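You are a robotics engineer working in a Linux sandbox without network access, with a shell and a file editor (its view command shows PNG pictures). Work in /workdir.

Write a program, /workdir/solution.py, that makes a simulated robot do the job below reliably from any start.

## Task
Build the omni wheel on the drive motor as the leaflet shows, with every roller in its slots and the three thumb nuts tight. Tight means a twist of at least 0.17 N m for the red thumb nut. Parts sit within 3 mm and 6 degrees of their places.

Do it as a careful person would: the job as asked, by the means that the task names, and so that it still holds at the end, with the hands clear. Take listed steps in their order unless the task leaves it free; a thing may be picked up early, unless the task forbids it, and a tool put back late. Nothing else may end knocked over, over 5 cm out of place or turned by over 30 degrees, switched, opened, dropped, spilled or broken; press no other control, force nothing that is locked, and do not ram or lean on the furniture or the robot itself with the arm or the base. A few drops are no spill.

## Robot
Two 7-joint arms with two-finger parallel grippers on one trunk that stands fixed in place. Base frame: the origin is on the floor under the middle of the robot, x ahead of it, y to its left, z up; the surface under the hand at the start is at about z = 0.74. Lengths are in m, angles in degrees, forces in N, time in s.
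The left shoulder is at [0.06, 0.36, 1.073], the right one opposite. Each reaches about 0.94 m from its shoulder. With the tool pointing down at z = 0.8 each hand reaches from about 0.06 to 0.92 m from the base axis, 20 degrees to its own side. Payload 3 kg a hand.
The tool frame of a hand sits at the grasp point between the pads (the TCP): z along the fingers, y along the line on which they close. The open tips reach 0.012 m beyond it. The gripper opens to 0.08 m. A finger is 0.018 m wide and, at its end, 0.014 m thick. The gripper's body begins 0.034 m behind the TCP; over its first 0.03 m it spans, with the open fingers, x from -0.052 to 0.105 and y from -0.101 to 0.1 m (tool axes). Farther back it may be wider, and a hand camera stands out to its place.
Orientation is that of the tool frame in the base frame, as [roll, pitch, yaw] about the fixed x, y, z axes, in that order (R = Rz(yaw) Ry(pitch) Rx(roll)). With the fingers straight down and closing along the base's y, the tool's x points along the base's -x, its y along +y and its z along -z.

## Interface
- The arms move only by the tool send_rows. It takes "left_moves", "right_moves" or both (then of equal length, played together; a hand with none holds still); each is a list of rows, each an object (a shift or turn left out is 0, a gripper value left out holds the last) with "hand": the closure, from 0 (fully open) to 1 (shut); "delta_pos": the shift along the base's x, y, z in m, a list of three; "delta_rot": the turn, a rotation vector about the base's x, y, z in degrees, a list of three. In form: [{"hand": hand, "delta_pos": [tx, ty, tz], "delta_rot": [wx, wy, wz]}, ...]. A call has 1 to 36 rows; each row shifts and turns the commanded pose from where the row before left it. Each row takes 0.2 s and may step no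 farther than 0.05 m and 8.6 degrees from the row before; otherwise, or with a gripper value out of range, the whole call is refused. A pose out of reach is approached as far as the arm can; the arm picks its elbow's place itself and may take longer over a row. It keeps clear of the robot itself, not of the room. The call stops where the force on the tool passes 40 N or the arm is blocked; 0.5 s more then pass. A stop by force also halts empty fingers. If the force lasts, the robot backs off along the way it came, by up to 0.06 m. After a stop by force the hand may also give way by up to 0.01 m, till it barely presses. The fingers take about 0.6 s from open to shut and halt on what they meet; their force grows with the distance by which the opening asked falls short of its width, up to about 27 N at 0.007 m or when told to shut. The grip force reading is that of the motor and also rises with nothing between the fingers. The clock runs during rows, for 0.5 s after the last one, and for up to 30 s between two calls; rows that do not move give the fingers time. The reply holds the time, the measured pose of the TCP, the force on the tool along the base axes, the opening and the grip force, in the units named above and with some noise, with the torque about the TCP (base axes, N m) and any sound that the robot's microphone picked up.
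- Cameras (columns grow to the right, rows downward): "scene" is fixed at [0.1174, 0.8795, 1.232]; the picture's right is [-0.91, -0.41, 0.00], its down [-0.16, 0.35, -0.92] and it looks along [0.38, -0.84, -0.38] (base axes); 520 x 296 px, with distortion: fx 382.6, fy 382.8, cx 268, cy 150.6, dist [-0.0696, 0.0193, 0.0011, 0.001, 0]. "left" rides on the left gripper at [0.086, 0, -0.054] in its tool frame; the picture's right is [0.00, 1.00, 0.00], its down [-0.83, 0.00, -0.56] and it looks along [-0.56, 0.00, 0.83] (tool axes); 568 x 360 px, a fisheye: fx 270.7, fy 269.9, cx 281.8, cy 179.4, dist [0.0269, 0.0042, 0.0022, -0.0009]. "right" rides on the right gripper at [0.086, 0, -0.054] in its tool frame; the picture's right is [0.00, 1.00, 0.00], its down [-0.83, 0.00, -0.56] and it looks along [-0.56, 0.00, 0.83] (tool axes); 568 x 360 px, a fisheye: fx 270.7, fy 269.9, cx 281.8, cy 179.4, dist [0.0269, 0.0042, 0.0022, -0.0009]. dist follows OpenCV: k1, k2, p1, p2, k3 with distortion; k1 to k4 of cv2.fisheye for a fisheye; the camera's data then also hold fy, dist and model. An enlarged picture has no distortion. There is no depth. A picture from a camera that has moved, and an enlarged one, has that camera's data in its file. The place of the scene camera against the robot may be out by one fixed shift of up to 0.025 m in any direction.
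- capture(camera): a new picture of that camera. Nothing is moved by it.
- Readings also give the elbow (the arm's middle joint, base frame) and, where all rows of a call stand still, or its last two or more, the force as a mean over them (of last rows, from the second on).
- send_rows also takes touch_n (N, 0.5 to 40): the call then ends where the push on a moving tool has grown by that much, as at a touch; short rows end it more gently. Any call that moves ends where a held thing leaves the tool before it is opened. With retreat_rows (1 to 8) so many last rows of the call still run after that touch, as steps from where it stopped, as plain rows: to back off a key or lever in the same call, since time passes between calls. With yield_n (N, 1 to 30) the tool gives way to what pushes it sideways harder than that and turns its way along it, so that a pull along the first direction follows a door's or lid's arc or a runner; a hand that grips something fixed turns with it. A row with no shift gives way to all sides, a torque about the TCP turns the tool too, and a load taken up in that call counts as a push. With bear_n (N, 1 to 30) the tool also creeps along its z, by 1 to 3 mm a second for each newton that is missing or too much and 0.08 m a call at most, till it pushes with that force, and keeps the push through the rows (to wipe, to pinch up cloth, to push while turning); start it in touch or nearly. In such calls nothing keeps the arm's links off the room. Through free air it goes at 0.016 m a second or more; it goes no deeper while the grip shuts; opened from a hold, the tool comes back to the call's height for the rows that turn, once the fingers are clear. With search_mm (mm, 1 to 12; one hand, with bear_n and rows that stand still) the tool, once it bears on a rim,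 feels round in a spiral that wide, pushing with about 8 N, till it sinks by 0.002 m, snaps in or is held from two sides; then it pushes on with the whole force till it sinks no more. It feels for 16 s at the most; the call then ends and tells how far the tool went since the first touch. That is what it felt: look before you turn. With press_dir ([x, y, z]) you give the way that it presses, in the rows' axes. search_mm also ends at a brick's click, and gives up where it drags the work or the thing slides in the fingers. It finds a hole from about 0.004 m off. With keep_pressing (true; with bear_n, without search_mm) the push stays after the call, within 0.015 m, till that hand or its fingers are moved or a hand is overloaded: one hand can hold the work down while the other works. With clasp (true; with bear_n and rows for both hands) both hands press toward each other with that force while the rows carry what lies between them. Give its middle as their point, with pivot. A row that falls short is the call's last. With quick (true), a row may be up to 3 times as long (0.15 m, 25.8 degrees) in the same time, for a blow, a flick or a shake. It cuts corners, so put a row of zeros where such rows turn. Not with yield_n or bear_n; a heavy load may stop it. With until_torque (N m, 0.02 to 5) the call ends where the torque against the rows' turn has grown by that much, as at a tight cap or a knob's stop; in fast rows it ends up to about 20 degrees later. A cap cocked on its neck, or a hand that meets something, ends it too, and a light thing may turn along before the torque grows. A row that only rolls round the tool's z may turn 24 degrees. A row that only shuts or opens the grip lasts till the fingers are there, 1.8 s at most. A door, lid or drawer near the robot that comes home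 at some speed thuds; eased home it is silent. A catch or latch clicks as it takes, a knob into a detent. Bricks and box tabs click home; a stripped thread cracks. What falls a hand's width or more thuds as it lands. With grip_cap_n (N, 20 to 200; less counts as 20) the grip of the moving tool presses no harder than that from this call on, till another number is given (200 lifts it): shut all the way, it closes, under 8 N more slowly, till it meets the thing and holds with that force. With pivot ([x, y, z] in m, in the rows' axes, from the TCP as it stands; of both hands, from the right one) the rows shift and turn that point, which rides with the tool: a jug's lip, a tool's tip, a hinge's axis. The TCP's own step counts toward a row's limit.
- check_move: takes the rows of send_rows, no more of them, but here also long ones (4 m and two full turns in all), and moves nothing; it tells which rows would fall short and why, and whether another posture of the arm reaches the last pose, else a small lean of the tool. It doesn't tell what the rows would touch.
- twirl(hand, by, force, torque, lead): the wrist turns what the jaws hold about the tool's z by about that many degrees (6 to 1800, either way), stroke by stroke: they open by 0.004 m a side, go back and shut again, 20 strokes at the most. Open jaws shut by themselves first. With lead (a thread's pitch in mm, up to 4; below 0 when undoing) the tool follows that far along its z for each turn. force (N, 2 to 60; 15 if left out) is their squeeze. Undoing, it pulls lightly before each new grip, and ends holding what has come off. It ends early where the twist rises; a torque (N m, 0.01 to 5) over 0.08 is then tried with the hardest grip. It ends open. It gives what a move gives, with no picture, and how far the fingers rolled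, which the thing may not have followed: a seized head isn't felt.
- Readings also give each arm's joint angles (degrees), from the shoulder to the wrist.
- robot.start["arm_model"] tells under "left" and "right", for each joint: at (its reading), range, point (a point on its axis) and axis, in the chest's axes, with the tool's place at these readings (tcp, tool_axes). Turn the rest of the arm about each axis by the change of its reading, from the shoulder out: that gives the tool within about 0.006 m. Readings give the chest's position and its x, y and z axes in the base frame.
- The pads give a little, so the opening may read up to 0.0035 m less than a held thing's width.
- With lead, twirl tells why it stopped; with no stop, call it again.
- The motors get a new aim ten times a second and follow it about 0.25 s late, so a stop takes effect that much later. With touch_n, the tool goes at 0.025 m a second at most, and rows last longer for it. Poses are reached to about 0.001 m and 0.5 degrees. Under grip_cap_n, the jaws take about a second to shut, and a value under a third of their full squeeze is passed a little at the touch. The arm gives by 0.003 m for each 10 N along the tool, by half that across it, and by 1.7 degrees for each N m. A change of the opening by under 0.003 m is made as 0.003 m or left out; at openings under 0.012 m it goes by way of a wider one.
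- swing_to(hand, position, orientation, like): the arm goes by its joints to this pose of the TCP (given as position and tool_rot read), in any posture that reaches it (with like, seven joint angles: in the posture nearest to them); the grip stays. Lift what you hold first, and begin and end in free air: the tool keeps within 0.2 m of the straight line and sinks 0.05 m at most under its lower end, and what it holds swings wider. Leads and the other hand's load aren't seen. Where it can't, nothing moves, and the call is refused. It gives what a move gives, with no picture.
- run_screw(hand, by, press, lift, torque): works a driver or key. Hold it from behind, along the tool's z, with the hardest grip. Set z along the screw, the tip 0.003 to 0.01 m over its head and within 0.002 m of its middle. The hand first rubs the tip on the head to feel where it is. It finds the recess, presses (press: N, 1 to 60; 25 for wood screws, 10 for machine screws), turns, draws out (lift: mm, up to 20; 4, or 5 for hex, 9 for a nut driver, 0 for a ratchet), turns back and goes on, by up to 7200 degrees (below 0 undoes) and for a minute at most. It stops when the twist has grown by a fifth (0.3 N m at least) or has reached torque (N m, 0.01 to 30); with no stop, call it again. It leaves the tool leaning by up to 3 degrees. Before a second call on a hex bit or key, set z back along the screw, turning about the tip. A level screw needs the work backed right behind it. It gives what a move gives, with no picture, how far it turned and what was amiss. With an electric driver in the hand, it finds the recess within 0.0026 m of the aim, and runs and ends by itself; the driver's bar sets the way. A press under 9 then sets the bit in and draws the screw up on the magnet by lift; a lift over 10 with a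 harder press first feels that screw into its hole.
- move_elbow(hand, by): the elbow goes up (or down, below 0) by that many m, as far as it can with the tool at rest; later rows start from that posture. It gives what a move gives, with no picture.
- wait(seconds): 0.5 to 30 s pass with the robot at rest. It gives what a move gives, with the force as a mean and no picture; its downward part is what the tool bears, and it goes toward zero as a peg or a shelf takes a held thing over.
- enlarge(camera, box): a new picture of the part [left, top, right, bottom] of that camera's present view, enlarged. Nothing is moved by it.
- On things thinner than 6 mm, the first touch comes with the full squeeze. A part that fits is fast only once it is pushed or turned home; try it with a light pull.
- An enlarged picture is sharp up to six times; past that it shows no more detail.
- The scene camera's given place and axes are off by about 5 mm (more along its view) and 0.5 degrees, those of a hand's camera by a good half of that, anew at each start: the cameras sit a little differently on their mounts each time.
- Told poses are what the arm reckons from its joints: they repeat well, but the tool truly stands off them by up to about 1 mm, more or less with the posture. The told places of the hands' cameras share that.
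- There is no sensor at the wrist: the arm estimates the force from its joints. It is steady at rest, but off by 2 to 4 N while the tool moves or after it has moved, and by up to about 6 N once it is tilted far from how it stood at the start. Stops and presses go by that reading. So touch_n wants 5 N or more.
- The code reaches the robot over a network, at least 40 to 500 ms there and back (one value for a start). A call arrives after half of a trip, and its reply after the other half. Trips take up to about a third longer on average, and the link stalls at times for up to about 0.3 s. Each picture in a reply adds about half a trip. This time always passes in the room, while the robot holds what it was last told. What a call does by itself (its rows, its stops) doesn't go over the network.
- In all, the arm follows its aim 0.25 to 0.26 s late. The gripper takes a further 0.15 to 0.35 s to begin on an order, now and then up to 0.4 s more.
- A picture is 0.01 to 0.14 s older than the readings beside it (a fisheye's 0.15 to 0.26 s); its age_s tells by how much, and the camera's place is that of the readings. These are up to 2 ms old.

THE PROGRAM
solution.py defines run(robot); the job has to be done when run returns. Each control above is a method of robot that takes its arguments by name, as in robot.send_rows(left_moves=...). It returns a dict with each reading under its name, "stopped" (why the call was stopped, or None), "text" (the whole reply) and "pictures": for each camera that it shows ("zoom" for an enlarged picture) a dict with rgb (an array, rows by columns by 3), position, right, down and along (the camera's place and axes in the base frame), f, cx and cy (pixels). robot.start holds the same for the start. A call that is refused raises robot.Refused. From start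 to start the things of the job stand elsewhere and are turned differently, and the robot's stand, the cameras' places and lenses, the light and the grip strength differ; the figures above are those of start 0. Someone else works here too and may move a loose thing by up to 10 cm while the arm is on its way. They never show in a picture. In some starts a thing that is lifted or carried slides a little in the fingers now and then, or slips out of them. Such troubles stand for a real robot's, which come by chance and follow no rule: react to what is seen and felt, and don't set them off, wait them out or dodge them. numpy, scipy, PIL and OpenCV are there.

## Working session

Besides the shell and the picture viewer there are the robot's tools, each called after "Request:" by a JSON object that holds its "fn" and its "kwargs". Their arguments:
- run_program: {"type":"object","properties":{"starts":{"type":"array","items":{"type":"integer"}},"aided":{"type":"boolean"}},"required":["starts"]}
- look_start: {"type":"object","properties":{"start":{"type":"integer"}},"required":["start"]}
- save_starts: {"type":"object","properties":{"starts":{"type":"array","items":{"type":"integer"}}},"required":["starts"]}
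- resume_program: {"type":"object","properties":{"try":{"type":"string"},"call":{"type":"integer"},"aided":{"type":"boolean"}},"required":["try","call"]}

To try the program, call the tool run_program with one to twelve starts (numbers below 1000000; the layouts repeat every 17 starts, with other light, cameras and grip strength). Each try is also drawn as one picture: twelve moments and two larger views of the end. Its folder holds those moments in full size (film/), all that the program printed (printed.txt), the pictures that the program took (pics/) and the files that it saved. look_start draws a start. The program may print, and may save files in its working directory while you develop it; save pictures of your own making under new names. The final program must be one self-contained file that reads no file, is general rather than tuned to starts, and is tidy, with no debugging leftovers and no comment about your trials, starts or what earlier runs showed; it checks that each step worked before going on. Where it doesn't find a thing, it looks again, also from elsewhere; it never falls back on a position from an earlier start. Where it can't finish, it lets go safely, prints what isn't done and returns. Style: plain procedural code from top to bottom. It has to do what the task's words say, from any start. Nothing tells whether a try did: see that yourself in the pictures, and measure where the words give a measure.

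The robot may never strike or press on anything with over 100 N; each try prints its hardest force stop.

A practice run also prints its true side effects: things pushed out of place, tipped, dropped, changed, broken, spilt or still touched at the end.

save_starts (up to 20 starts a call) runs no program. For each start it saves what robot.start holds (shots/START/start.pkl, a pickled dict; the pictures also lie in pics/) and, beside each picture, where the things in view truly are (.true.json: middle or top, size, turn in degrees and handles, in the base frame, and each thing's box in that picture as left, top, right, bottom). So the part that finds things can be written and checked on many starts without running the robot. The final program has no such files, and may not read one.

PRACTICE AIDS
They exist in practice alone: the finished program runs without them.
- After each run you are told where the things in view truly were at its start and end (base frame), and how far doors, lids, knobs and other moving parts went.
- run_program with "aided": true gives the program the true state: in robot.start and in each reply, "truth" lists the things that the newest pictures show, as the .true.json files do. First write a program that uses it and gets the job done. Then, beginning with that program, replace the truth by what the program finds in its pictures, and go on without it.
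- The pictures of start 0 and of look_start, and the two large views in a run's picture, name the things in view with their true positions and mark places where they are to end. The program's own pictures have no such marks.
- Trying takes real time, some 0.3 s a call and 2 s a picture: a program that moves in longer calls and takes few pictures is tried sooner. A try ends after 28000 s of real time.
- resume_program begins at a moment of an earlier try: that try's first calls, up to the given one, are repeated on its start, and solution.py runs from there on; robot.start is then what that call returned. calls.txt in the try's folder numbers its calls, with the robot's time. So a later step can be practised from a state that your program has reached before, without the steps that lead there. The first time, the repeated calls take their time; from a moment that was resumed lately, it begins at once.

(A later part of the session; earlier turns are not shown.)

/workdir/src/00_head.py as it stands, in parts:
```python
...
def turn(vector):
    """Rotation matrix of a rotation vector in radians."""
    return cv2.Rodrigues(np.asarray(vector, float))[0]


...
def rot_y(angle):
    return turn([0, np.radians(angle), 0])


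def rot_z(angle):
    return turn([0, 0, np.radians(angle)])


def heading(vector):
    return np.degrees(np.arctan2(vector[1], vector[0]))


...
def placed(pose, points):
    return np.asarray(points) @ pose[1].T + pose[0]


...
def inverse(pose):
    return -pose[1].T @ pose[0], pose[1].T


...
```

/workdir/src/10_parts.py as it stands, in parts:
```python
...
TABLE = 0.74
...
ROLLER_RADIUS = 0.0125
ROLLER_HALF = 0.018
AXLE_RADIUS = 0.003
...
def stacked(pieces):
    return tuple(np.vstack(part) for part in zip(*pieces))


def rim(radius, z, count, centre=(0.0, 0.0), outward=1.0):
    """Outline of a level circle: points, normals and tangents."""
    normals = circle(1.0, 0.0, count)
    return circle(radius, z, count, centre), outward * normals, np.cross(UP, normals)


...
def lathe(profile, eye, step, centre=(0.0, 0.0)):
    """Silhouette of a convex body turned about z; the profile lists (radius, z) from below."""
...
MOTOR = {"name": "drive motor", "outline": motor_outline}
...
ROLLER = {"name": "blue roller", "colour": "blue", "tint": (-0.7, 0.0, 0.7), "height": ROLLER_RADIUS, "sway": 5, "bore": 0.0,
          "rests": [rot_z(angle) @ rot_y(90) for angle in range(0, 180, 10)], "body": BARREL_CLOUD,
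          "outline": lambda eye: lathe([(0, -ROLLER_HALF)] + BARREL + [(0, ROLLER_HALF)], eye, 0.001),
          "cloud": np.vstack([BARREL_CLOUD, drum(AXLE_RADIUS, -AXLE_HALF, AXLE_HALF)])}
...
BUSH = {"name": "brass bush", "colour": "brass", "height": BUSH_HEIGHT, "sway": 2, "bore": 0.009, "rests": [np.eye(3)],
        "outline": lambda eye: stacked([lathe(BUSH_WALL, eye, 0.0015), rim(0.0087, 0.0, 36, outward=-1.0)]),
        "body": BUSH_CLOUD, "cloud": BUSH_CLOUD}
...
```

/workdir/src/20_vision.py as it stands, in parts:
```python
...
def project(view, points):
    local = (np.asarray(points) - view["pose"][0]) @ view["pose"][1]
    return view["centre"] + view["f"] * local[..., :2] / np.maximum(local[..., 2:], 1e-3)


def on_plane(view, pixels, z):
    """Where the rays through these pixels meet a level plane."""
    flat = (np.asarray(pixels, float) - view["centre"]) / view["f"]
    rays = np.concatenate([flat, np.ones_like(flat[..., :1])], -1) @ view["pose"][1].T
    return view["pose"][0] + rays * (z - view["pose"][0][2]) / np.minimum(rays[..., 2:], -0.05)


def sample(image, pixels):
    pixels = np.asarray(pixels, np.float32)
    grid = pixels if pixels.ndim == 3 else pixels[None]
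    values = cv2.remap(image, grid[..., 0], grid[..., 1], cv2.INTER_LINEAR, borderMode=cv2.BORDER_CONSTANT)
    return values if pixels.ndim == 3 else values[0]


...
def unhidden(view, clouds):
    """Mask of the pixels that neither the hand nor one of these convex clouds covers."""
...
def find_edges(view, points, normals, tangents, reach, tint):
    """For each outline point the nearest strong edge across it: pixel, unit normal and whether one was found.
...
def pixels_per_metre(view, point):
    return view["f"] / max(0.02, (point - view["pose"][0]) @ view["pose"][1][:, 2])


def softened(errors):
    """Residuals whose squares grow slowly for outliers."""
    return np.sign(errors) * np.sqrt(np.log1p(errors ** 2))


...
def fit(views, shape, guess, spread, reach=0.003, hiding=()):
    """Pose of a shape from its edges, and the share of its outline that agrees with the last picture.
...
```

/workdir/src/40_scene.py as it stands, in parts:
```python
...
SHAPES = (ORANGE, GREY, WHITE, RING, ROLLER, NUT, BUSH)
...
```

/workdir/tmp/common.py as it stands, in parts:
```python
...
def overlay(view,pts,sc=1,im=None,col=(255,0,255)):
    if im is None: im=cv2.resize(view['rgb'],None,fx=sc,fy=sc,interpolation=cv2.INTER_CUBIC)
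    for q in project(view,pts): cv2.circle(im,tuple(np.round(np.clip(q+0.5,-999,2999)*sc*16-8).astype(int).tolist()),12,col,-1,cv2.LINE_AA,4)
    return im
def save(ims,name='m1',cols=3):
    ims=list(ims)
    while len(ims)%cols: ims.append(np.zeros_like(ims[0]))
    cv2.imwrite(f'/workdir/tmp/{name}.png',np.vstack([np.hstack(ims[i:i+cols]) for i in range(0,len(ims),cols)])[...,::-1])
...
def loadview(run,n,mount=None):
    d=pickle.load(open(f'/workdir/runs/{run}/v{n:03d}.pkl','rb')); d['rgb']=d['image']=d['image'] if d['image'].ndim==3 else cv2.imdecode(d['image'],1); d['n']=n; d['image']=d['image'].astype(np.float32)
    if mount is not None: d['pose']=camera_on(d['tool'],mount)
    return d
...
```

```bash
cd /workdir && for s in 11 1 2; do echo == $s; cut -c1-260 runs/010_start$s/log.txt; done
```

```text
== 11
  34.6 c20   fit v1 drive motor q=0.88 [-1.6 -0.3  4. ] mm [-0.2  0.2 -1.2] deg
  34.6 c20   fit v2 drive motor q=0.87 [ 0.  -1.8  4.4] mm [-0.3 -0.2  0.8] deg
  34.6 c20   fit v3 drive motor q=0.75 [ 1.7 -0.4  3.7] mm [ 0.3 -0.3  0.8] deg
  34.6 c20   fit v4 drive motor q=0.81 [ 0.1 -0.8  5.3] mm [ 0.  -0.3 -1. ] deg
  34.6 c20 CAL right [-3.6 -2.7  4.3] [-0.5 -0.1 -0.3] [591.4  27.  740. ] 91.05548998610429
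  68.0 c37   fit v5 drive motor q=0.88 [ 3.1  0.4 -4.6] mm [ 0.  -0.3  0.2] deg
  68.0 c37   fit v6 drive motor q=0.82 [ 0.4 -1.8 -4.5] mm [ 0.3 -0.1  0.2] deg
  68.0 c37   fit v7 drive motor q=0.85 [-2.3  0.2 -4.5] mm [ 0.6 -0.2  0.2] deg
  68.0 c37   fit v8 drive motor q=0.89 [ 0.2  0.  -5.2] mm [ 0.3 -0.2  0.3] deg
  68.0 c37 CAL left [ 3.6  0.5 -4.2] [-0.5 -0.2  0.6] [591.5  27.6 740.3] 90.65616067329093
  75.8 c41 note v9 [('orange', 1), ('grey', 1), ('white', 1), ('metal', 0), ('blue', 0), ('red', 0), ('brass', 1)]
  94.8 c48 note v10 [('orange', 1), ('grey', 1), ('white', 1), ('metal', 1), ('blue', 8), ('red', 1), ('brass', 1)]
 107.1 c52 note v11 [('orange', 1), ('grey', 1), ('white', 1), ('metal', 1), ('blue', 12), ('red', 3), ('brass', 1)]
 107.1 c52 CHECKPOINT survey
 107.1 c52 PICK brass bush right cost 1.67 [332.4 401.4 783.8] lean 13 yaw -95 seat 0 w 0.0246 [  70.   64.    0.   64.    2.   39. -196.]
 120.4 c54 REFUSED swing_to it found no way there; nothing moved
== 1
  27.6 c18   fit v1 drive motor q=0.90 [-1.3 -0.2  1.5] mm [-0.   0.1  0.1] deg
  27.6 c18   fit v2 drive motor q=0.88 [ 0.1 -0.3  1.4] mm [-0.  -0.2  0. ] deg
  27.6 c18   fit v3 drive motor q=0.85 [0.  0.6 1.2] mm [ 0.2 -0.2  0.1] deg
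  27.6 c18   fit v4 drive motor q=0.81 [0.5 0.1 2.4] mm [ 0.2 -0.2  0.2] deg
  27.6 c18 CAL right [-2.1 -0.6  1.9] [-0.2 -0.  -0.1] [611.6 159.1 739.7] -89.80070978236527
  57.9 c35   fit v5 drive motor q=0.89 [ 0.9  0.7 -1. ] mm [ 0.1 -0.1 -0.2] deg
  57.9 c35   fit v6 drive motor q=0.85 [ 1.1 -0.1 -1.3] mm [ 0.2 -0.2 -0.3] deg
  57.9 c35   fit v7 drive motor q=0.89 [-0.1 -0.4 -1. ] mm [ 0.1 -0.1 -0.1] deg
  57.9 c35   fit v8 drive motor q=0.86 [ 0.2 -0.4 -1.1] mm [ 0.2 -0.2 -0.2] deg
  57.9 c35 CAL left [ 0.5  3.2 -1.8] [ 0.  -0.   0.3] [611.4 159.  740.5] -90.22627403030738
  64.2 c39 note v9 [('orange', 1), ('grey', 1), ('white', 1), ('metal', 1), ('blue', 2), ('red', 0), ('brass', 0)]
  82.2 c46 note v10 [('orange', 1), ('grey', 1), ('white', 1), ('metal', 1), ('blue', 12), ('red', 3), ('brass', 1)]
  95.5 c50 note v11 [('orange', 1), ('grey', 1), ('white', 1), ('metal', 1), ('blue', 12), ('red', 3), ('brass', 1)]
  95.5 c50 CHECKPOINT survey
  95.5 c50 PICK brass bush right cost 0.81 [322.8  51.5 784. ] lean 2 yaw 59 seat 0 w 0.0246 [ 57.  23.   0. 139.  -4.  17.   3.]
 109.0 c54   fit v12 brass bush q=0.84 [ 0.1 -0.9  0.4] mm [0.7 1.1 0.3] deg
 112.5 c57   fit v13 brass bush q=0.75 [ 0.1 -0.  -0. ] mm [ 0.1  0.  -1.7] deg
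 115.5 c58   feel [0.2 0.6 0. ] mm [0.2 0.  0.3] deg F [0.3, -0.1, 2.3]
 118.3 c61   settle 3 [-1.1  0.  -0.6] mm [-0.1 -0.3  0.1] deg
 119.7 c62   shut 0.0245 20.5 [0.7, 0.0, 2.2]
 126.8 c67   fit v14 brass bush q=0.75 [ 1.6  1.8 -1.4] mm [-0.7  1.7  0. ] deg
 130.4 c70   fit v15 brass bush q=0.74 [-0. -0.  0.] mm [-0. -0.  0.] deg
 133.1 c71   feel [-0.2  0.3  0.7] mm [ 0.2 -0.1  0. ] deg F [-0.4, 0.7, 1.3]
 135.9 c74   settle 3 [-0.2 -0.2  0.8] mm [-0.1  0.5  0. ] deg
 135.9 c74   lowered short 69.2 load-seat [-0.2 -0.2 69.9] mm [-0.1  0.5  0. ] deg held [-2.9 -0.1  0.6] mm [-0.5  1.9  0.1] deg
 141.1 c79   fit v16 brass bush q=0.68 [ 0.9  0.6 -3.2] mm [-0.3  0.6  0. ] deg
 141.1 c79 CHECKPOINT bush
 141.1 c79 PICK grey star plate left cost 1.19 [402.2 346.1 754.3] lean 14 yaw -21 seat 0 w 0.072 [  4.  20.   0. 149. -10.  25.  -8.]
 153.4 c86   fit v17 grey star plate q=0.94 [ 0.5  0.4 -2.1] mm [-0.3 -0.3  0.4] deg
 157.0 c89   fit v18 grey star plate q=0.93 [-0.1  0.1 -0. ] mm [ 0.2 -0.  -0.1] deg
 160.0 c90   feel [-0.5 -0.2  0. ] mm [-0.   0.   0.1] deg F [1.8, -1.4, 0.4]
 162.8 c93   settle 3 [0.7 0.6 0. ] mm [-0.2  0.   0.3] deg
 164.6 c94   shut 0.0711 19.4 [0.9, 0.4, -1.0]
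 171.1 c99   fit v19 grey star plate q=0.91 [1.3 0.3 0.3] mm [0.  0.1 0. ] deg
 173.9 c102   fit v20 grey star plate q=0.90 [-0.  0. -0.] mm [-0.  0.  0.] deg
 175.9 c103   feel [-0.2 -0.3  0.4] mm [-0.   0.2 -0.1] deg F [0.2, -0.1, -1.7]
 178.7 c106   settle 3 [-0.3 -0.4  0.2] mm [-0.1 -0.  -0.1] deg
 183.0 c107   feel [ 0.6 -0.2  0.3] mm [ 0.2 -0.1  0.2] deg F [-2.6, 0.0, 1.4]
 183.0 c107   lowered short 0.3 load-seat [ 0.6 -0.3  0.3] mm [ 0.2 -0.1  0.2] deg held [-0.2  0.3 -0. ] mm [-0.2 -0.   0.2] deg
 188.7 c112   fit v21 grey star plate q=0.97 [ 0.4 -0.2  0.1] mm [-0.2  0.1  0.5] deg
 188.7 c112 CHECKPOINT grey star plate
 188.7 c112 PICK blue roller left cost 0.45 [529.9 -34.  751.6] lean 5 yaw -25 seat 0 w 0.036 [ 40.  38.   0. 113.  10.  26.   6.]
 193.7 c116   fit v22 blue roller q=0.69 [-2.6 -2.9 13.3] mm [ 7.9  7.7 -1.8] deg
 197.2 c119   fit v23 blue roller q=0.80 [ 0.9 -1.2 -2.3] mm [ 0.1 -1.7  0.5] deg
 200.5 c120   feel [-0.4  0.3 -0.7] mm [ 0.1  0.2 -0. ] deg F [0.2, 0.4, -3.1]
 203.3 c123   settle 3 [-0.7 -0.6  0.3] mm [ 0.  -0.3 -0. ] deg
 205.2 c124   shut 0.0371 20.3 [-1.4, 0.0, -0.7]
 210.8 c129   fit v24 blue roller q=0.92 [ 0.4 -0.8 -1.7] mm [ 3.8  6.9 -0.8] deg
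 210.8 c129   fit v24 grey star plate q=0.97 [ 0.1  0.  -0.4] mm [ 0.1  0.1 -0.1] deg
 214.5 c132   fit v25 blue roller q=0.84 [ 0.5  0.  -0.2] mm [-3.  -4.4 -0.6] deg
 216.3 c133   feel [ 0.1  0.8 -0.8] mm [-0.1  0.1 -0. ] deg F [-0.5, 0.1, -1.3]
 219.1 c136   settle 3 [ 0.2 -0.8 -0.2] mm [ 0.4 -0.1  0. ] deg
 221.2 c137   ! send_rows stopped in row 5 (left hand): the force on the tool changed by as much as was asked; the commanded pose now lies on the row's line, as far along as the tool got | left joints allow a turn about the tool's z of: [230.0, -160.0] / stopp
 221.2 c137   feel [-0.4  0.9  1.4] mm [-0.2  0.1 -0.1] deg F [-0.7, -0.7, -0.8]
 221.2 c137   lowered short 1.4 load-seat [-0.4  0.8  1.4] mm [-0.2  0.1 -0.1] deg held [-1.5  0.4  2.4] mm [0.7 2.8 1.3] deg
 226.8 c142   fit v26 blue roller q=0.76 [0.1 0.6 1.1] mm [-0.9 -3.6  1.5] deg
 226.8 c142 CHECKPOINT roller
 226.8 c142 PICK blue roller left cost 0.53 [ 409.5 -289.   751. ] lean 7 yaw -70 seat 2 w 0.036 [62. 55.  0. 82. -8. 38. -1.]
 232.1 c146   fit v27 blue roller q=0.32 [-1.8  3.5  9. ] mm [-2.7  5.3 -0.2] deg
 236.6 c149 note v28 [('blue', 11)]
 236.6 c149 TROUBLE the blue roller is not where it was
 236.6 c149 PICK blue roller left cost 0.50 [469.5 132.9 750.7] lean 5 yaw -126 seat 1 w 0.036 [ 27.  25.   0. 143. -18.   8. -81.]
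 243.1 c153   fit v29 blue roller q=0.38 [2.1 1.4 9.9] mm [-7.   8.9  0.1] deg
 246.3 c156 note v30 [('blue', 11)]
 246.3 c156 TROUBLE the blue roller is not where it was
 246.3 c156 PICK blue roller left cost 0.40 [469.7 131.4 750.3] lean 7 yaw -124 seat 1 w 0.036 [ 26.  25.   0. 144. -23.   5. -75.]
 251.6 c160   fit v31 blue roller q=0.40 [ 1.7  3.1 10.2] mm [-4.9 10.8 -1.5] deg
 254.8 c163 note v32 [('blue', 11)]
 254.8 c163 TROUBLE the blue roller is not where it was
== 2
  31.0 c18   fit v1 drive motor q=0.81 [-0.7  0.   0.5] mm [-0.1  0.1  0.4] deg
  31.0 c18   fit v2 drive motor q=0.90 [ 0.1 -0.4  0.3] mm [-0.1 -0.2  0.4] deg
  31.0 c18   fit v3 drive motor q=0.83 [-0.7 -0.3  0.1] mm [ 0.1 -0.2  0.5] deg
  31.0 c18   fit v4 drive motor q=0.85 [0.3 0.1 0.4] mm [ 0.1 -0.3  0.5] deg
  31.0 c18 CAL right [-0.1  1.7  0.8] [-0.3 -0.2 -0.1] [506.4 169.2 740. ] -88.48231202036479
  65.4 c35   fit v5 drive motor q=0.80 [ 0.8  0.3 -1.5] mm [ 0.1 -0.1 -0.1] deg
  65.4 c35   fit v6 drive motor q=0.76 [ 1.3 -0.4 -1.6] mm [ 0.2 -0.1 -0.1] deg
  65.4 c35   fit v7 drive motor q=0.84 [-0.9 -0.5 -1.8] mm [ 0.2 -0.2  0. ] deg
  65.4 c35   fit v8 drive motor q=0.86 [ 0.5 -0.5 -3.1] mm [ 0.2 -0.2 -0. ] deg
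  65.4 c35 CAL left [ 2.9  2.4 -0.9] [ 0.  -0.2  0.1] [506.  169.4 739.6] -88.55047373702396
  73.2 c39 note v9 [('orange', 0), ('grey', 1), ('white', 1), ('metal', 1), ('blue', 3), ('red', 0), ('brass', 0)]
  92.9 c46 note v10 [('orange', 0), ('grey', 1), ('white', 1), ('metal', 1), ('blue', 11), ('red', 3), ('brass', 1)]
 107.5 c50 note v11 [('orange', 0), ('grey', 1), ('white', 1), ('metal', 1), ('blue', 12), ('red', 3), ('brass', 1)]
 107.5 c50 CHECKPOINT survey
 107.5 c50 PICK brass bush left cost 0.76 [357.9  -2.5 784. ] lean 2 yaw -61 seat 0 w 0.0246 [ 50.  21.   0. 142.  -6.  17.  -5.]
 129.6 c57   fit v12 brass bush q=0.84 [-1.4 -0.3  0.4] mm [-1.7  1.1 -0.5] deg
 133.7 c60   fit v13 brass bush q=0.68 [ 0.4 -0.5 -0.9] mm [ 0.5  0.3 -0.5] deg
 137.4 c61   feel [ 0.6 -0.2 -0. ] mm [-0.4 -0.3  0.2] deg F [0.6, 3.0, -0.6]
 140.8 c64   settle 3 [ 0.4 -0.1  0.6] mm [ 0.1 -0.1  0.2] deg
 142.3 c65   shut 0.0242 28.2 [0.3, 2.5, -1.4]
 149.0 c70   fit v14 brass bush q=0.75 [ 1.  -0.8 -0.3] mm [ 0.7  0.9 -0. ] deg
 152.5 c73   fit v15 brass bush q=0.75 [-0.  0.  0.] mm [-0. -0. -0.] deg
 155.0 c74   feel [-0.2  0.3 -0.5] mm [ 0.1 -0.1  0. ] deg F [0.2, 2.1, 0.9]
 156.1 c75   settle 1 [ 0.1 -0.   0.1] mm [ 0.1 -0.1  0. ] deg
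 160.6 c76   feel [ 0.8 -0.1  1.1] mm [-0.1  0.3  0. ] deg F [0.4, 0.7, 0.3]
 160.6 c76   lowered short 1.1 load-seat [ 0.8 -0.1  1.1] mm [-0.1  0.3  0. ] deg held [-0.8 -0.1  0.4] mm [0.  1.1 0.2] deg
 166.6 c81   fit v16 brass bush q=0.81 [-0.9  1.   1.3] mm [-0.6 -1.   0. ] deg
 166.6 c81 CHECKPOINT bush
 166.6 c81 PICK grey star plate left cost 0.85 [401.  345.7 753. ] lean 15 yaw 10 seat 0 w 0.072 [  1.  21.   0. 148.   5.  26.   6.]
 172.8 c85   fit v17 grey star plate q=0.95 [-1.3  0.3 -1.5] mm [-0.6 -0.8  0.3] deg
 177.0 c88   fit v18 grey star plate q=0.93 [-0.  -0.1  0.2] mm [0. 0. 0.] deg
 180.5 c89   feel [-0.4 -0.3  0.2] mm [-0.3 -0.   0.1] deg F [0.9, 1.6, -1.0]
 183.9 c92   settle 3 [-0.1  0.6  0.4] mm [-0.1  0.4  0.1] deg
 186.0 c93   shut 0.0709 27.5 [0.9, 0.9, 1.4]
 196.6 c100   fit v19 grey star plate q=0.96 [0.1 0.6 0.1] mm [-0.1 -0.   0.1] deg
 200.1 c103   fit v20 grey star plate q=0.95 [-0. -0. -0.] mm [ 0.  0. -0.] deg
 202.6 c104   feel [-0.1  0.2  0.5] mm [-0.2  0.2  0.1] deg F [-1.6, 1.9, 1.6]
 204.8 c106   settle 2 [-0.   0.3 -0.2] mm [ 0.2 -0.1  0. ] deg
 209.3 c107   feel [ 0.1 -0.   0.8] mm [ 0.2 -0.1  0. ] deg F [0.3, 1.9, -0.5]
 209.3 c107   lowered short 0.8 load-seat [ 0.  -0.   0.8] mm [ 0.2 -0.1  0. ] deg held [-0.   0.1  0.3] mm [ 0.1 -0.3  0. ] deg
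 215.1 c112   fit v21 grey star plate q=0.98 [ 0.4 -0.1  0.1] mm [-0.1  0.1 -0.4] deg
 215.1 c112 CHECKPOINT grey star plate
 215.1 c112 PICK blue roller left cost 0.41 [391.1  62.6 750.9] lean 7 yaw -1 seat 0 w 0.036 [ 41.  23.   0. 149.  -2.   1.  42.]
 223.8 c118   fit v22 blue roller q=0.25 [-5.3 -0.9  7.9] mm [ 3.9 -0.5 -0.6] deg
 228.4 c121 note v23 [('blue', 12)]
 228.4 c121 TROUBLE the blue roller is not where it was
 228.4 c121 PICK blue roller left cost 0.40 [389.8  61.2 758.4] lean 5 yaw -2 seat 1 w 0.036 [ 39.  21.   0. 148. -22.   8.  59.]
 234.7 c125   fit v24 blue roller q=0.25 [-3.8  0.3  0.8] mm [-0.3  0.7 -0.3] deg
 238.9 c128 note v25 [('blue', 12)]
 238.9 c128 TROUBLE the blue roller is not where it was
 238.9 c128 PICK blue roller left cost 0.45 [391.2  61.2 749.8] lean 6 yaw -3 seat 1 w 0.036 [ 44.  23.   0. 144.  26.  14.  16.]
 245.5 c132   fit v26 blue roller q=0.72 [-3.8  1.2  9.7] mm [  3.6 -11.1   1. ] deg
 249.6 c135   fit v27 blue roller q=0.62 [ 3.1 -0.6 -7.5] mm [-1.6 -4.2 -1. ] deg
 253.5 c136   feel [ 0.9 -1.4 -0.2] mm [ 0.2  0.2 -0.1] deg F [0.9, 1.1, 0.1]
 255.9 c138   settle 2 [ 0.2  0.1 -0. ] mm [-0.4 -0.  -0.1] deg
 257.9 c139   shut 0.0369 28.1 [0.7, 0.4, -1.7]
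 268.3 c146   fit v28 blue roller q=0.96 [1.  1.3 0.2] mm [ 3.9 -2.7  0.7] deg
 268.3 c146   fit v28 grey star plate q=0.92 [ 0.1 -0.5 -0.3] mm [ 0.1 -0.   0. ] deg
 272.8 c149   fit v29 blue roller q=0.85 [ 0.5  0.3 -0.5] mm [-1.2  1.8 -0.2] deg
 275.2 c150   feel [-0.4  0.1 -0.3] mm [-0.   0.3  0. ] deg F [2.2, 0.9, 1.1]
 278.6 c153   settle 3 [0.4 0.3 0.2] mm [-0.   0.3  0.1] deg
 280.6 c154   feel [-0.5 -0.4  0.2] mm [-0.2 -0.1  0.1] deg F [-0.1, 0.2, -0.2]
 280.6 c154   lowered short 0.2 load-seat [-0.5 -0.5  1.7] mm [-0.2 -0.1  0.1] deg held [-1.8  0.5  0.4] mm [-2.2 -2.1 -0.5] deg
 286.5 c159   fit v30 blue roller q=0.64 [-1.3 -0.8  3.6] mm [ 2.5 -7.1 -0.1] deg
 286.5 c159 CHECKPOINT roller
 286.5 c159 PICK blue roller left cost 0.54 [624.7  98.3 750.6] lean 14 yaw -34 seat 3 w 0.036 [ 27.  45.   0.  98. -11.  50.   0.]
 293.5 c163   fit v31 blue roller q=0.33 [-4.9 -1.7  9.6] mm [-6.6  2.9 -1.2] deg
 297.5 c166 note v32 [('blue', 11)]
 297.5 c166 TROUBLE the blue roller is not where it was
 297.5 c166 PICK blue roller left cost 0.52 [ 477.  -195.   750.7] lean 4 yaw -59 seat 0 w 0.036 [53. 49.  0. 93. -1. 34. -5.]
 304.1 c170   fit v33 blue roller q=0.78 [-3.2 -1.4 11.5] mm [-8.7 -2.6 -0.8] deg
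 308.2 c173   fit v34 blue roller q=0.62 [ 1.8 -2.3 -4.8] mm [ 0.6  1.1 -1. ] deg
 312.2 c174   feel [-0.9 -0.8  0.3] mm [ 0.1 -0.1 -0.1] deg F [-0.4, 1.8, -0.5]
 315.6 c177   settle 3 [-0.3  0.3 -0.1] mm [ 0.1 -0.1 -0.1] deg
 317.6 c178   shut 0.0372 28.2 [1.5, 1.9, 1.9]
 324.4 c183   fit v35 blue roller q=0.97 [-1.   0.6  1.6] mm [-3.7 -3.6 -0.8] deg
 324.4 c183   fit v35 grey star plate q=0.97 [-0.3  0.5  0. ] mm [-0.1  0.2  0. ] deg
 328.8 c186   fit v36 blue roller q=0.66 [-1.   0.1  0.6] mm [-2.7  1.4 -4.6] deg
 331.2 c187   feel [ 0.  -0.1  0.2] mm [0.1 0.1 0. ] deg F [1.7, 1.5, 0.9]
 333.3 c188   ! send_rows stopped in row 4 (left hand): the force on the tool changed by as much as was asked; the commanded pose now lies on the row's line, as far along as the tool got | left joints allow a turn about the tool's z of: [250.0, -150.0] / stopp
 333.3 c188   feel [-0.5 -0.1  3.7] mm [ 0.4 -0.   0.2] deg F [2.3, 1.0, 2.7]
 333.3 c188   lowered short 3.7 load-seat [-0.5 -0.   8.6] mm [ 0.4 -0.   0.2] deg held [ 1.7 -0.3 -1.8] mm [ 4.1 -4.8  5.8] deg
 339.9 c193   fit v37 blue roller q=0.66 [-4.1  2.  12.2] mm [4.7 5.2 6.8] deg
 339.9 c193 CHECKPOINT roller
 339.9 c193 PICK blue roller left cost 0.58 [435.2   3.2 751.2] lean 5 yaw -19 seat 1 w 0.036 [ 44.  30.   0. 128.  -4.  27.  27.]
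 345.3 c197   fit v38 blue roller q=0.30 [-3.3  1.5  8.5] mm [-3.5 -0.   0.9] deg
 349.4 c200 note v39 [('blue', 10)]
 349.4 c200 TROUBLE the blue roller is not where it was
 349.4 c200 PICK blue roller left cost 0.55 [345.4 -95.4 750. ] lean 6 yaw -24 seat 2 w 0.036 [ 58.  32.   0. 123.  -3.  30.  36.]
 355.2 c204   fit v40 blue roller q=0.32 [-3.4  2.3  9.6] mm [-4.   0.5 -0. ] deg
 359.0 c207 note v41 [('blue', 10)]
 359.0 c207 TROUBLE the blue roller is not where it was
 359.0 c207 PICK blue roller left cost 0.54 [534.5 -58.7 753.5] lean 1 yaw 41 seat 2 w 0.036 [ 41.  41.   0. 106.   0.  33.  82.]
 365.4 c211   fit v42 blue roller q=0.30 [-7.6 -2.9 12.2] mm [-6.7  7.5 -1.9] deg
 369.5 c214 note v43 [('blue', 10)]
 369.5 c214 TROUBLE the blue roller is not where it was
```

```bash
cd /workdir && cat > tmp/sh.py <<'EOF'
# usage: sh.py run n n n ... [-r raw] : views with fits overlaid
import sys,os
exec(open('/workdir/tmp/common.py').read())
args=[a for a in sys.argv[1:] if not a.startswith('-')]
SH={s['name']:s for s in SHAPES+(MOTOR,)}
ims=[];run=None
for a in args:
    if not a.isdigit(): run=a; continue
    n=int(a); v=loadview(run,n); im=v['rgb'].copy()
    fn=f'/workdir/runs/{run}/f{n:03d}.pkl'
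    if os.path.exists(fn) and '-r' not in sys.argv:
        f=open(fn,'rb')
        while True:
            try: name,g,p,q=pickle.load(f)
            except EOFError: break
            for pose,col in ((g,(0,255,0)),(p,(255,0,255))):
                if col[1] and '-g' not in sys.argv: continue
                pts=SH[name]['outline'](placed(inverse(pose),v['pose'][0]))[0]
                overlay(v,placed(pose,pts),im=im,col=col)
    cv2.putText(im,f'{run} v{n}',(5,18),0,0.55,(255,255,0),2); ims.append(im)
save(ims,'m1',min(3,len(ims)))
EOF
python3 tmp/sh.py -g 010_start1 22 23 24 25 26 27
```

```text
(no output)
```

View /workdir/tmp/m1.png

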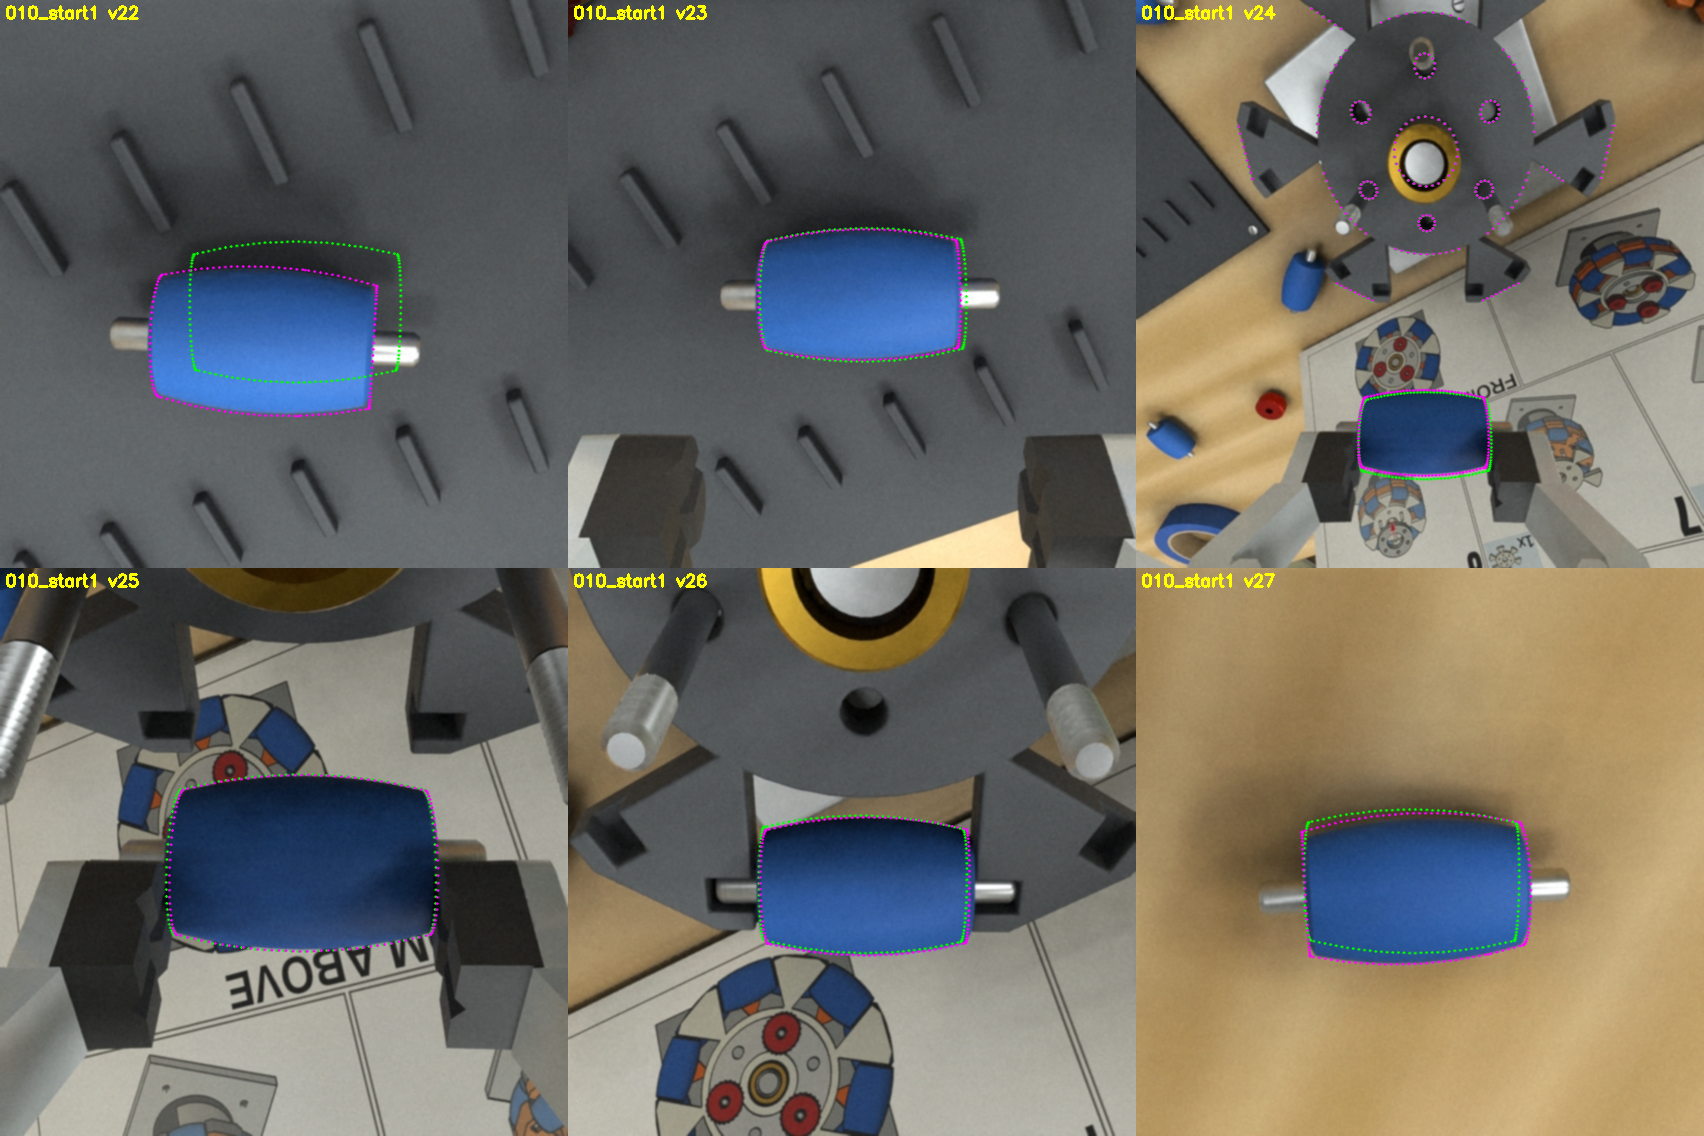

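```bash
cd /workdir && cat > tmp/rd.py <<'EOF'
exec(open('/workdir/tmp/common.py').read())
def fits(run,n):
    f=open(f'/workdir/runs/{run}/f{n:03d}.pkl','rb'); o=[]
    while True:
        try: o.append(pickle.load(f))
        except EOFError: return o
def mk(L,r,re):
    prof=[(r-(r-re)*(z/L)**2,z) for z in np.linspace(-L,L,9)]
    return dict(ROLLER,outline=lambda eye: lathe([(0,-L)]+prof+[(0,L)],eye,0.001))
groups=[('010_start1',[27]),('010_start1',[29]),('010_start1',[31]),('010_start2',[22]),('010_start2',[26,27]),('010_start2',[31]),('010_start2',[33,34]),('010_start2',[38]),('010_start2',[40])]
G=[]
for run,ns in groups:
    V=[loadview(run,n) for n in ns]; name,g,p,q=fits(run,ns[-1])[0]
    a=heading(p[1][:,2]); v=V[-1]; c=on_plane(v,project(v,p[0]),0.7525)
    G.append((V,(c,rot_z(a)@rot_y(90))))
def score(L,r,re,show=False):
    sh=mk(L,r,re); out=[]
    for V,g in G:
        p,q=fit(V,sh,(np.r_[g[0][:2],TABLE+r],g[1]),(0.003,0.01,0.01,5),0.002)
        out.append((q,(p[0][2]-TABLE-r)*1000))
    o=np.array(out); print(L*1000,r*1000,re*1000,o[:,0].round(2),o[:,1].round(1),o.mean(0))
for L in (0.0185,0.01875,0.019):
  for r,re in ((0.0125,0.0103),(0.0125,0.0101),(0.012,0.0097),(0.013,0.0106)):
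    score(L,r,re)
EOF
python3 tmp/rd.py
```

```text
18.5 12.5 10.3 [0.73 0.74 0.73 0.76 0.77 0.76 0.69 0.76 0.74] [ 0.4  0.1  0.1 -0.5 -0.6 -0.5  4.8 -0.4 -0.4] [0.74 0.33]
18.5 12.5 10.1 [0.77 0.79 0.8  0.79 0.71 0.79 0.73 0.79 0.78] [ 1.1  0.7  0.9  0.1 -0.5  0.3  4.9  0.3  0.2] [0.77 0.89]
18.5 12.0 9.700000000000001 [0.68 0.54 0.69 0.6  0.59 0.69 0.54 0.66 0.67] [6.8 4.4 7.4 3.2 1.5 7.3 6.8 7.1 7. ] [0.63 5.71]
18.5 13.0 10.6 [0.76 0.68 0.76 0.74 0.38 0.77 0.42 0.78 0.77] [-6.  -6.7 -6.7 -6.7 -2.4 -7.5  3.1 -7.  -7.1] [ 0.68 -5.24]
18.75 12.5 10.3 [0.74 0.74 0.73 0.75 0.73 0.75 0.65 0.76 0.76] [-0.  -0.3 -0.5 -0.9 -0.7 -1.   4.7 -0.7 -0.8] [ 0.73 -0.02]
18.75 12.5 10.1 [0.84 0.83 0.84 0.83 0.69 0.81 0.76 0.83 0.83] [ 0.7  0.4  0.3 -0.3 -0.6 -0.2  4.8  0.1 -0.1] [0.81 0.59]
18.75 12.0 9.700000000000001 [0.6  0.58 0.61 0.66 0.51 0.6  0.45 0.57 0.57] [2.2 1.6 1.3 1.1 1.4 1.2 6.8 1.2 1.1] [0.57 1.97]
18.75 13.0 10.6 [0.82 0.75 0.83 0.82 0.44 0.84 0.43 0.85 0.82] [-6.2 -6.9 -7.  -7.1 -2.5 -8.   2.9 -7.5 -7.5] [ 0.73 -5.54]
19.0 12.5 10.3 [0.8  0.79 0.8  0.8  0.65 0.8  0.65 0.79 0.79] [-0.9 -1.3 -1.4 -1.9 -0.8 -2.   4.7 -1.7 -1.8] [ 0.76 -0.78]
19.0 12.5 10.1 [0.81 0.8  0.8  0.78 0.66 0.8  0.66 0.79 0.81] [-0.4 -0.7 -0.9 -1.2 -0.7 -1.3  4.8 -1.1 -1.2] [ 0.77 -0.28]
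19.0 12.0 9.700000000000001 [0.61 0.62 0.61 0.59 0.47 0.58 0.47 0.59 0.59] [-0.3 -0.7 -0.8 -1.4 -0.6 -1.2  5.6 -1.2 -1.2] [ 0.57 -0.22]
19.0 13.0 10.6 [0.8  0.71 0.82 0.79 0.5  0.81 0.4  0.82 0.8 ] [-6.7 -7.5 -7.6 -7.5 -2.6 -8.5  2.9 -7.8 -7.9] [ 0.72 -5.92]
```

```bash
cd /workdir && python3 tmp/sh.py -g 010_start1 12 13 15 16 010_start2 15 16
```

```text
(no output)
```

View /workdir/tmp/m1.png

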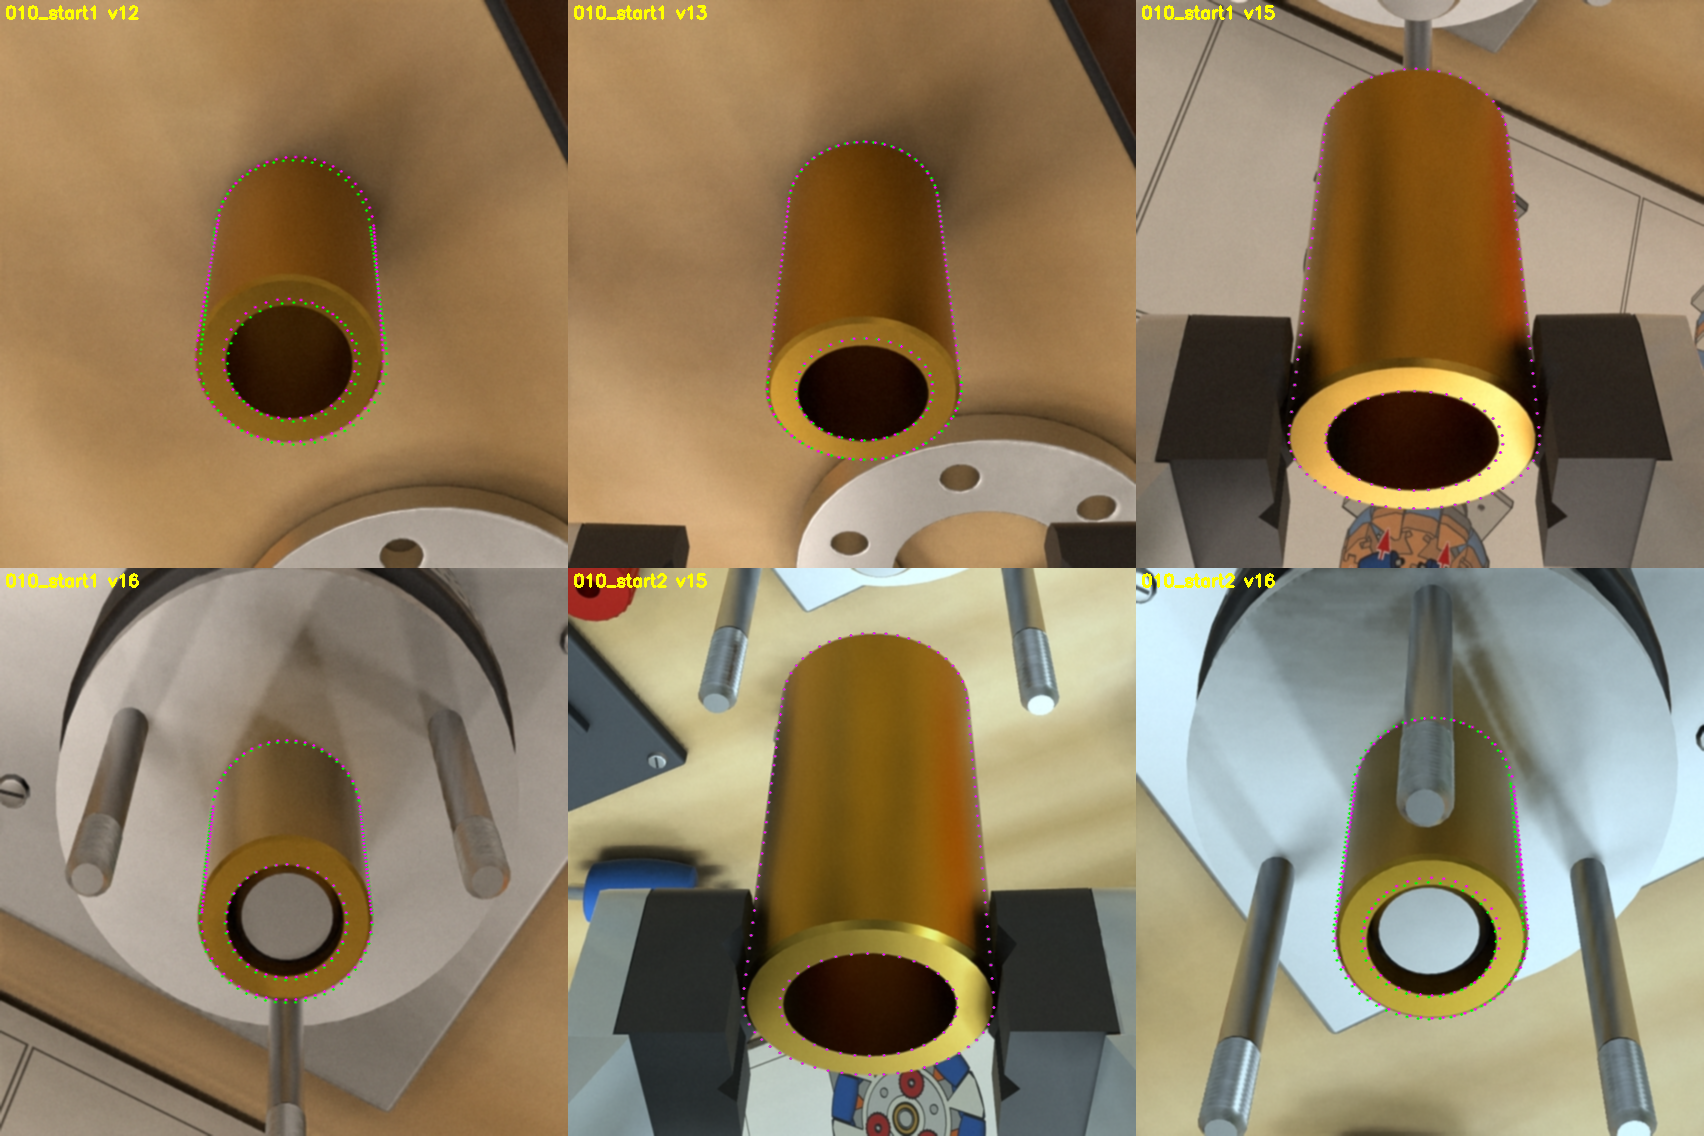

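```bash
cd /workdir && sed -i 's/^ROLLER_HALF = 0.018$/ROLLER_HALF = 0.01875/' src/10_parts.py && cat > tmp/ba.py <<'EOF'
exec(open('/workdir/tmp/common.py').read())
def fits(run,n):
    f=open(f'/workdir/runs/{run}/f{n:03d}.pkl','rb'); o=[]
    while True:
        try: o.append(pickle.load(f))
        except EOFError: return o
def ba(mk,p0,groups,names,hide=lambda v:()):
    """groups: (views, guess(p)->pose, spread)"""
    p=np.array(p0,float); n=len(p); x=np.r_[p,np.zeros(6*len(groups))]
    def pose(x,i):
        g=groups[i][1](x[:n]); s=groups[i][2]; sc=np.array([s[0],s[0],s[1],np.radians(s[2]),np.radians(s[2]),np.radians(s[3])]); d=x[n+6*i:n+6*i+6]*sc
        return g[0]+d[:3],turn(d[3:])@g[1]
    for reach in (0.002,0.001,0.0006,0.0004,0.0004,0.0003):
        M=[]
        for i,(V,g,s) in enumerate(groups):
            for v in V:
                P=pose(x,i); eye=placed(inverse(P),v['pose'][0]); sh=mk(x[:n]); pts,no,ta=sh['outline'](eye)
                ok=sample(unhidden(v,hide(v)),project(v,placed(P,pts)))>0
                sp=max(2,reach*pixels_per_metre(v,P[0]))
                px,ac,fo=find_edges(v,placed(P,pts),no@P[1].T,ta@P[1].T,np.ceil(sp),sh.get('tint')); ok&=fo
                J=[]
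                for k in range(n):
                    q=x[:n].copy(); q[k]+=1e-4; p2=mk(q)['outline'](eye)[0]
                    J.append((p2-pts)/1e-4 if p2.shape==pts.shape else 0*pts)
                M.append((i,v,pts[ok],np.array(J)[:,ok],px[ok],ac[ok],sp,x[:n].copy()))
        def res(x): return [np.sum((project(v,placed(pose(x,i),pts+np.tensordot(x[:n]-p,J,1)))-px)*ac,1) for i,v,pts,J,px,ac,sp,p in M]
        x=least_squares(lambda x:np.concatenate([softened(4*r/m[6]) for r,m in zip(res(x),M)]+[x[n:],(x[:n]-p0)*0.5]),x,method='lm').x
    print(dict(zip(names,x[:n].round(2).tolist())))
    print('rms px',[round(float(np.median(np.abs(r))),2) for r in res(x)])
    for i in range(len(groups)): 
        P=pose(x,i); g=groups[i][1](x[:n]); print('  ',(P[0]-g[0])*1000,Rotation.from_matrix(P[1]@g[1].T).as_rotvec(degrees=True))
    return x[:n],[pose(x,i) for i in range(len(groups))]
EOF
cat > tmp/bd.py <<'EOF'
exec(open('/workdir/tmp/ba.py').read())
def mk(p):
    r,b,H,c,c2=np.array(p)/1000
    return dict(BUSH,outline=lambda eye: stacked([lathe([(0,-H),(r-c2,-H),(r,-H+c2),(r,-c),(r-c,0),(0,0)],eye,0.0015),rim(b,0.0,36,outward=-1.0)]))
G=[]
for run in ('010_start1','010_start2'):
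    p=fits(run,13)[0][2]; G.append(([loadview(run,12),loadview(run,13)],lambda x,p=p:(np.r_[p[0][:2],TABLE+x[2]/1000],np.eye(3)),(0.003,0.0003,0.1,1)))
    p=fits(run,15)[0][2]; G.append(([loadview(run,15)],lambda x,p=p:p,(0.003,0.002,1,1)))
    p=fits(run,16)[0][1]; G.append(([loadview(run,16)],lambda x,p=p:(np.r_[p[0][:2],p[0][2]-0.044+x[2]/1000],np.eye(3)),(0.002,0.0004,0.2,1)))
x,P=ba(mk,[12.3,8.4,44,0.7,0.3],G,'r bore H c c2'.split())
def mk(p):
    L,r,re,c=np.array(p)/1000
    prof=[(r-(r-re)*(z/L)**2,z) for z in np.linspace(-L+c,L-c,9)]
    return dict(ROLLER,outline=lambda eye: lathe([(0,-L),(re-c,-L)]+prof+[(re-c,L),(0,L)],eye,0.001))
G=[]
for run,ns in [('010_start1',[27]),('010_start1',[29]),('010_start2',[22]),('010_start2',[26,27]),('010_start2',[31]),('010_start2',[38]),('010_start2',[40])]:
    V=[loadview(run,n) for n in ns]; name,g,p,q=fits(run,ns[-1])[0]
    a=heading(p[1][:,2]); v=V[-1]; c=on_plane(v,project(v,p[0]),0.7525)
    G.append((V,lambda x,c=c,a=a:(np.r_[c[:2],TABLE+x[1]/1000],rot_z(a)@rot_y(90)),(0.003,0.0003,0.3,5)))
x,P=ba(mk,[18.75,12.5,10.1,0.3],G,'L r re c'.split())
EOF
python3 tmp/bd.py
```

```text
{'r': 12.35, 'bore': 8.32, 'H': 44.6, 'c': 0.55, 'c2': 1.25}
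rms px [0.36, 0.62, 0.12, 0.12, 0.26, 1.29, 0.08, 0.09]
   [0.12 0.23 0.14] [ 0.06 -0.   -3.21]
   [-1.38 -1.    1.02] [ 0.57 -0.71  0.  ]
   [-0.49 -0.44  0.32] [ 0.01  0.09 -0.  ]
   [-0.12  0.04 -0.53] [0.04 0.08 0.  ]
   [-1.51  1.03  1.12] [-0.56 -0.77  0.  ]
   [-0.32  0.64  0.43] [-0.07 -0.11 -0.  ]
{'L': 19.0, 'r': 12.5, 're': 10.09, 'c': 1.32}
rms px [0.12, 0.09, 0.08, 0.13, 0.32, 0.11, 0.09, 0.09]
   [ 0.33 -0.23  0.29] [ 0.07 -0.19  0.27]
   [ 0.03 -0.03 -0.01] [-0.08 -0.11 -0.16]
   [ 0.64 -0.24 -0.66] [-0.13  0.    0.09]
   [ 0.57 -0.52 -0.61] [-0.28  0.01  1.08]
   [ 0.61 -0.09 -0.51] [-0.    0.    0.04]
   [ 0.61 -0.09 -0.41] [ 0.12 -0.04 -0.02]
   [ 0.62 -0.13 -0.45] [ 0.08 -0.04 -0.13]
```

```bash
cd /workdir && cat > tmp/bd.py <<'EOF'
exec(open('/workdir/tmp/ba.py').read())
def mk(p):
    r,b,H,c,c2=np.array(p)/1000
    return dict(BUSH,outline=lambda eye: stacked([lathe([(0,-H),(r-c2,-H),(r,-H+c2),(r,-c),(r-c,0),(0,0)],eye,0.0015),rim(b,0.0,36,outward=-1.0)]))
G=[]
for run in ('010_start1','010_start2'):
  for n in (12,13):
    p=fits(run,13)[0][2]; G.append(([loadview(run,n)],lambda x,p=p:(np.r_[p[0][:2],TABLE+x[2]/1000],np.eye(3)),(0.003,0.0003,0.1,1)))
  p=fits(run,15)[0][2]; G.append(([loadview(run,15)],lambda x,p=p:p,(0.003,0.002,1,1)))
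  p=fits(run,16)[0][1]; G.append(([loadview(run,16)],lambda x,p=p:(np.r_[p[0][:2],p[0][2]-0.044+x[2]/1000],np.eye(3)),(0.002,0.0004,0.2,1)))
x,P=ba(mk,[12.3,8.3,44,0.6,0.8],G,'r bore H c c2'.split())
ims=[]
for (V,_,_),p in zip(G,P):
    v=V[0]; ims.append(overlay(v,placed(p,mk(x)['outline'](placed(inverse(p),v['pose'][0]))[0])))
save([ims[i] for i in (0,1,2,4,5,6)])
EOF
python3 tmp/bd.py
```

```text
{'r': 12.38, 'bore': 8.34, 'H': 44.12, 'c': 0.56, 'c2': 0.61}
rms px [0.11, 0.12, 0.15, 0.13, 0.12, 0.14, 0.09, 0.09]
   [ 0.33  0.63 -0.29] [ 0.04  0.09 -0.  ]
   [0.52 0.67 0.07] [ 0.01  0.12 -0.  ]
   [-1.18 -0.88  0.89] [ 0.59 -0.74  0.  ]
   [-0.3  -0.33  0.28] [0.02 0.08 0.  ]
   [-0.1  -0.07 -0.25] [-0.04  0.05  0.  ]
   [ 0.06  0.21 -0.  ] [-0.04  0.03 -0.  ]
   [-1.3   0.91  0.98] [-0.58 -0.8   0.  ]
   [-0.12  0.53  0.54] [-0.08 -0.11  0.  ]
```

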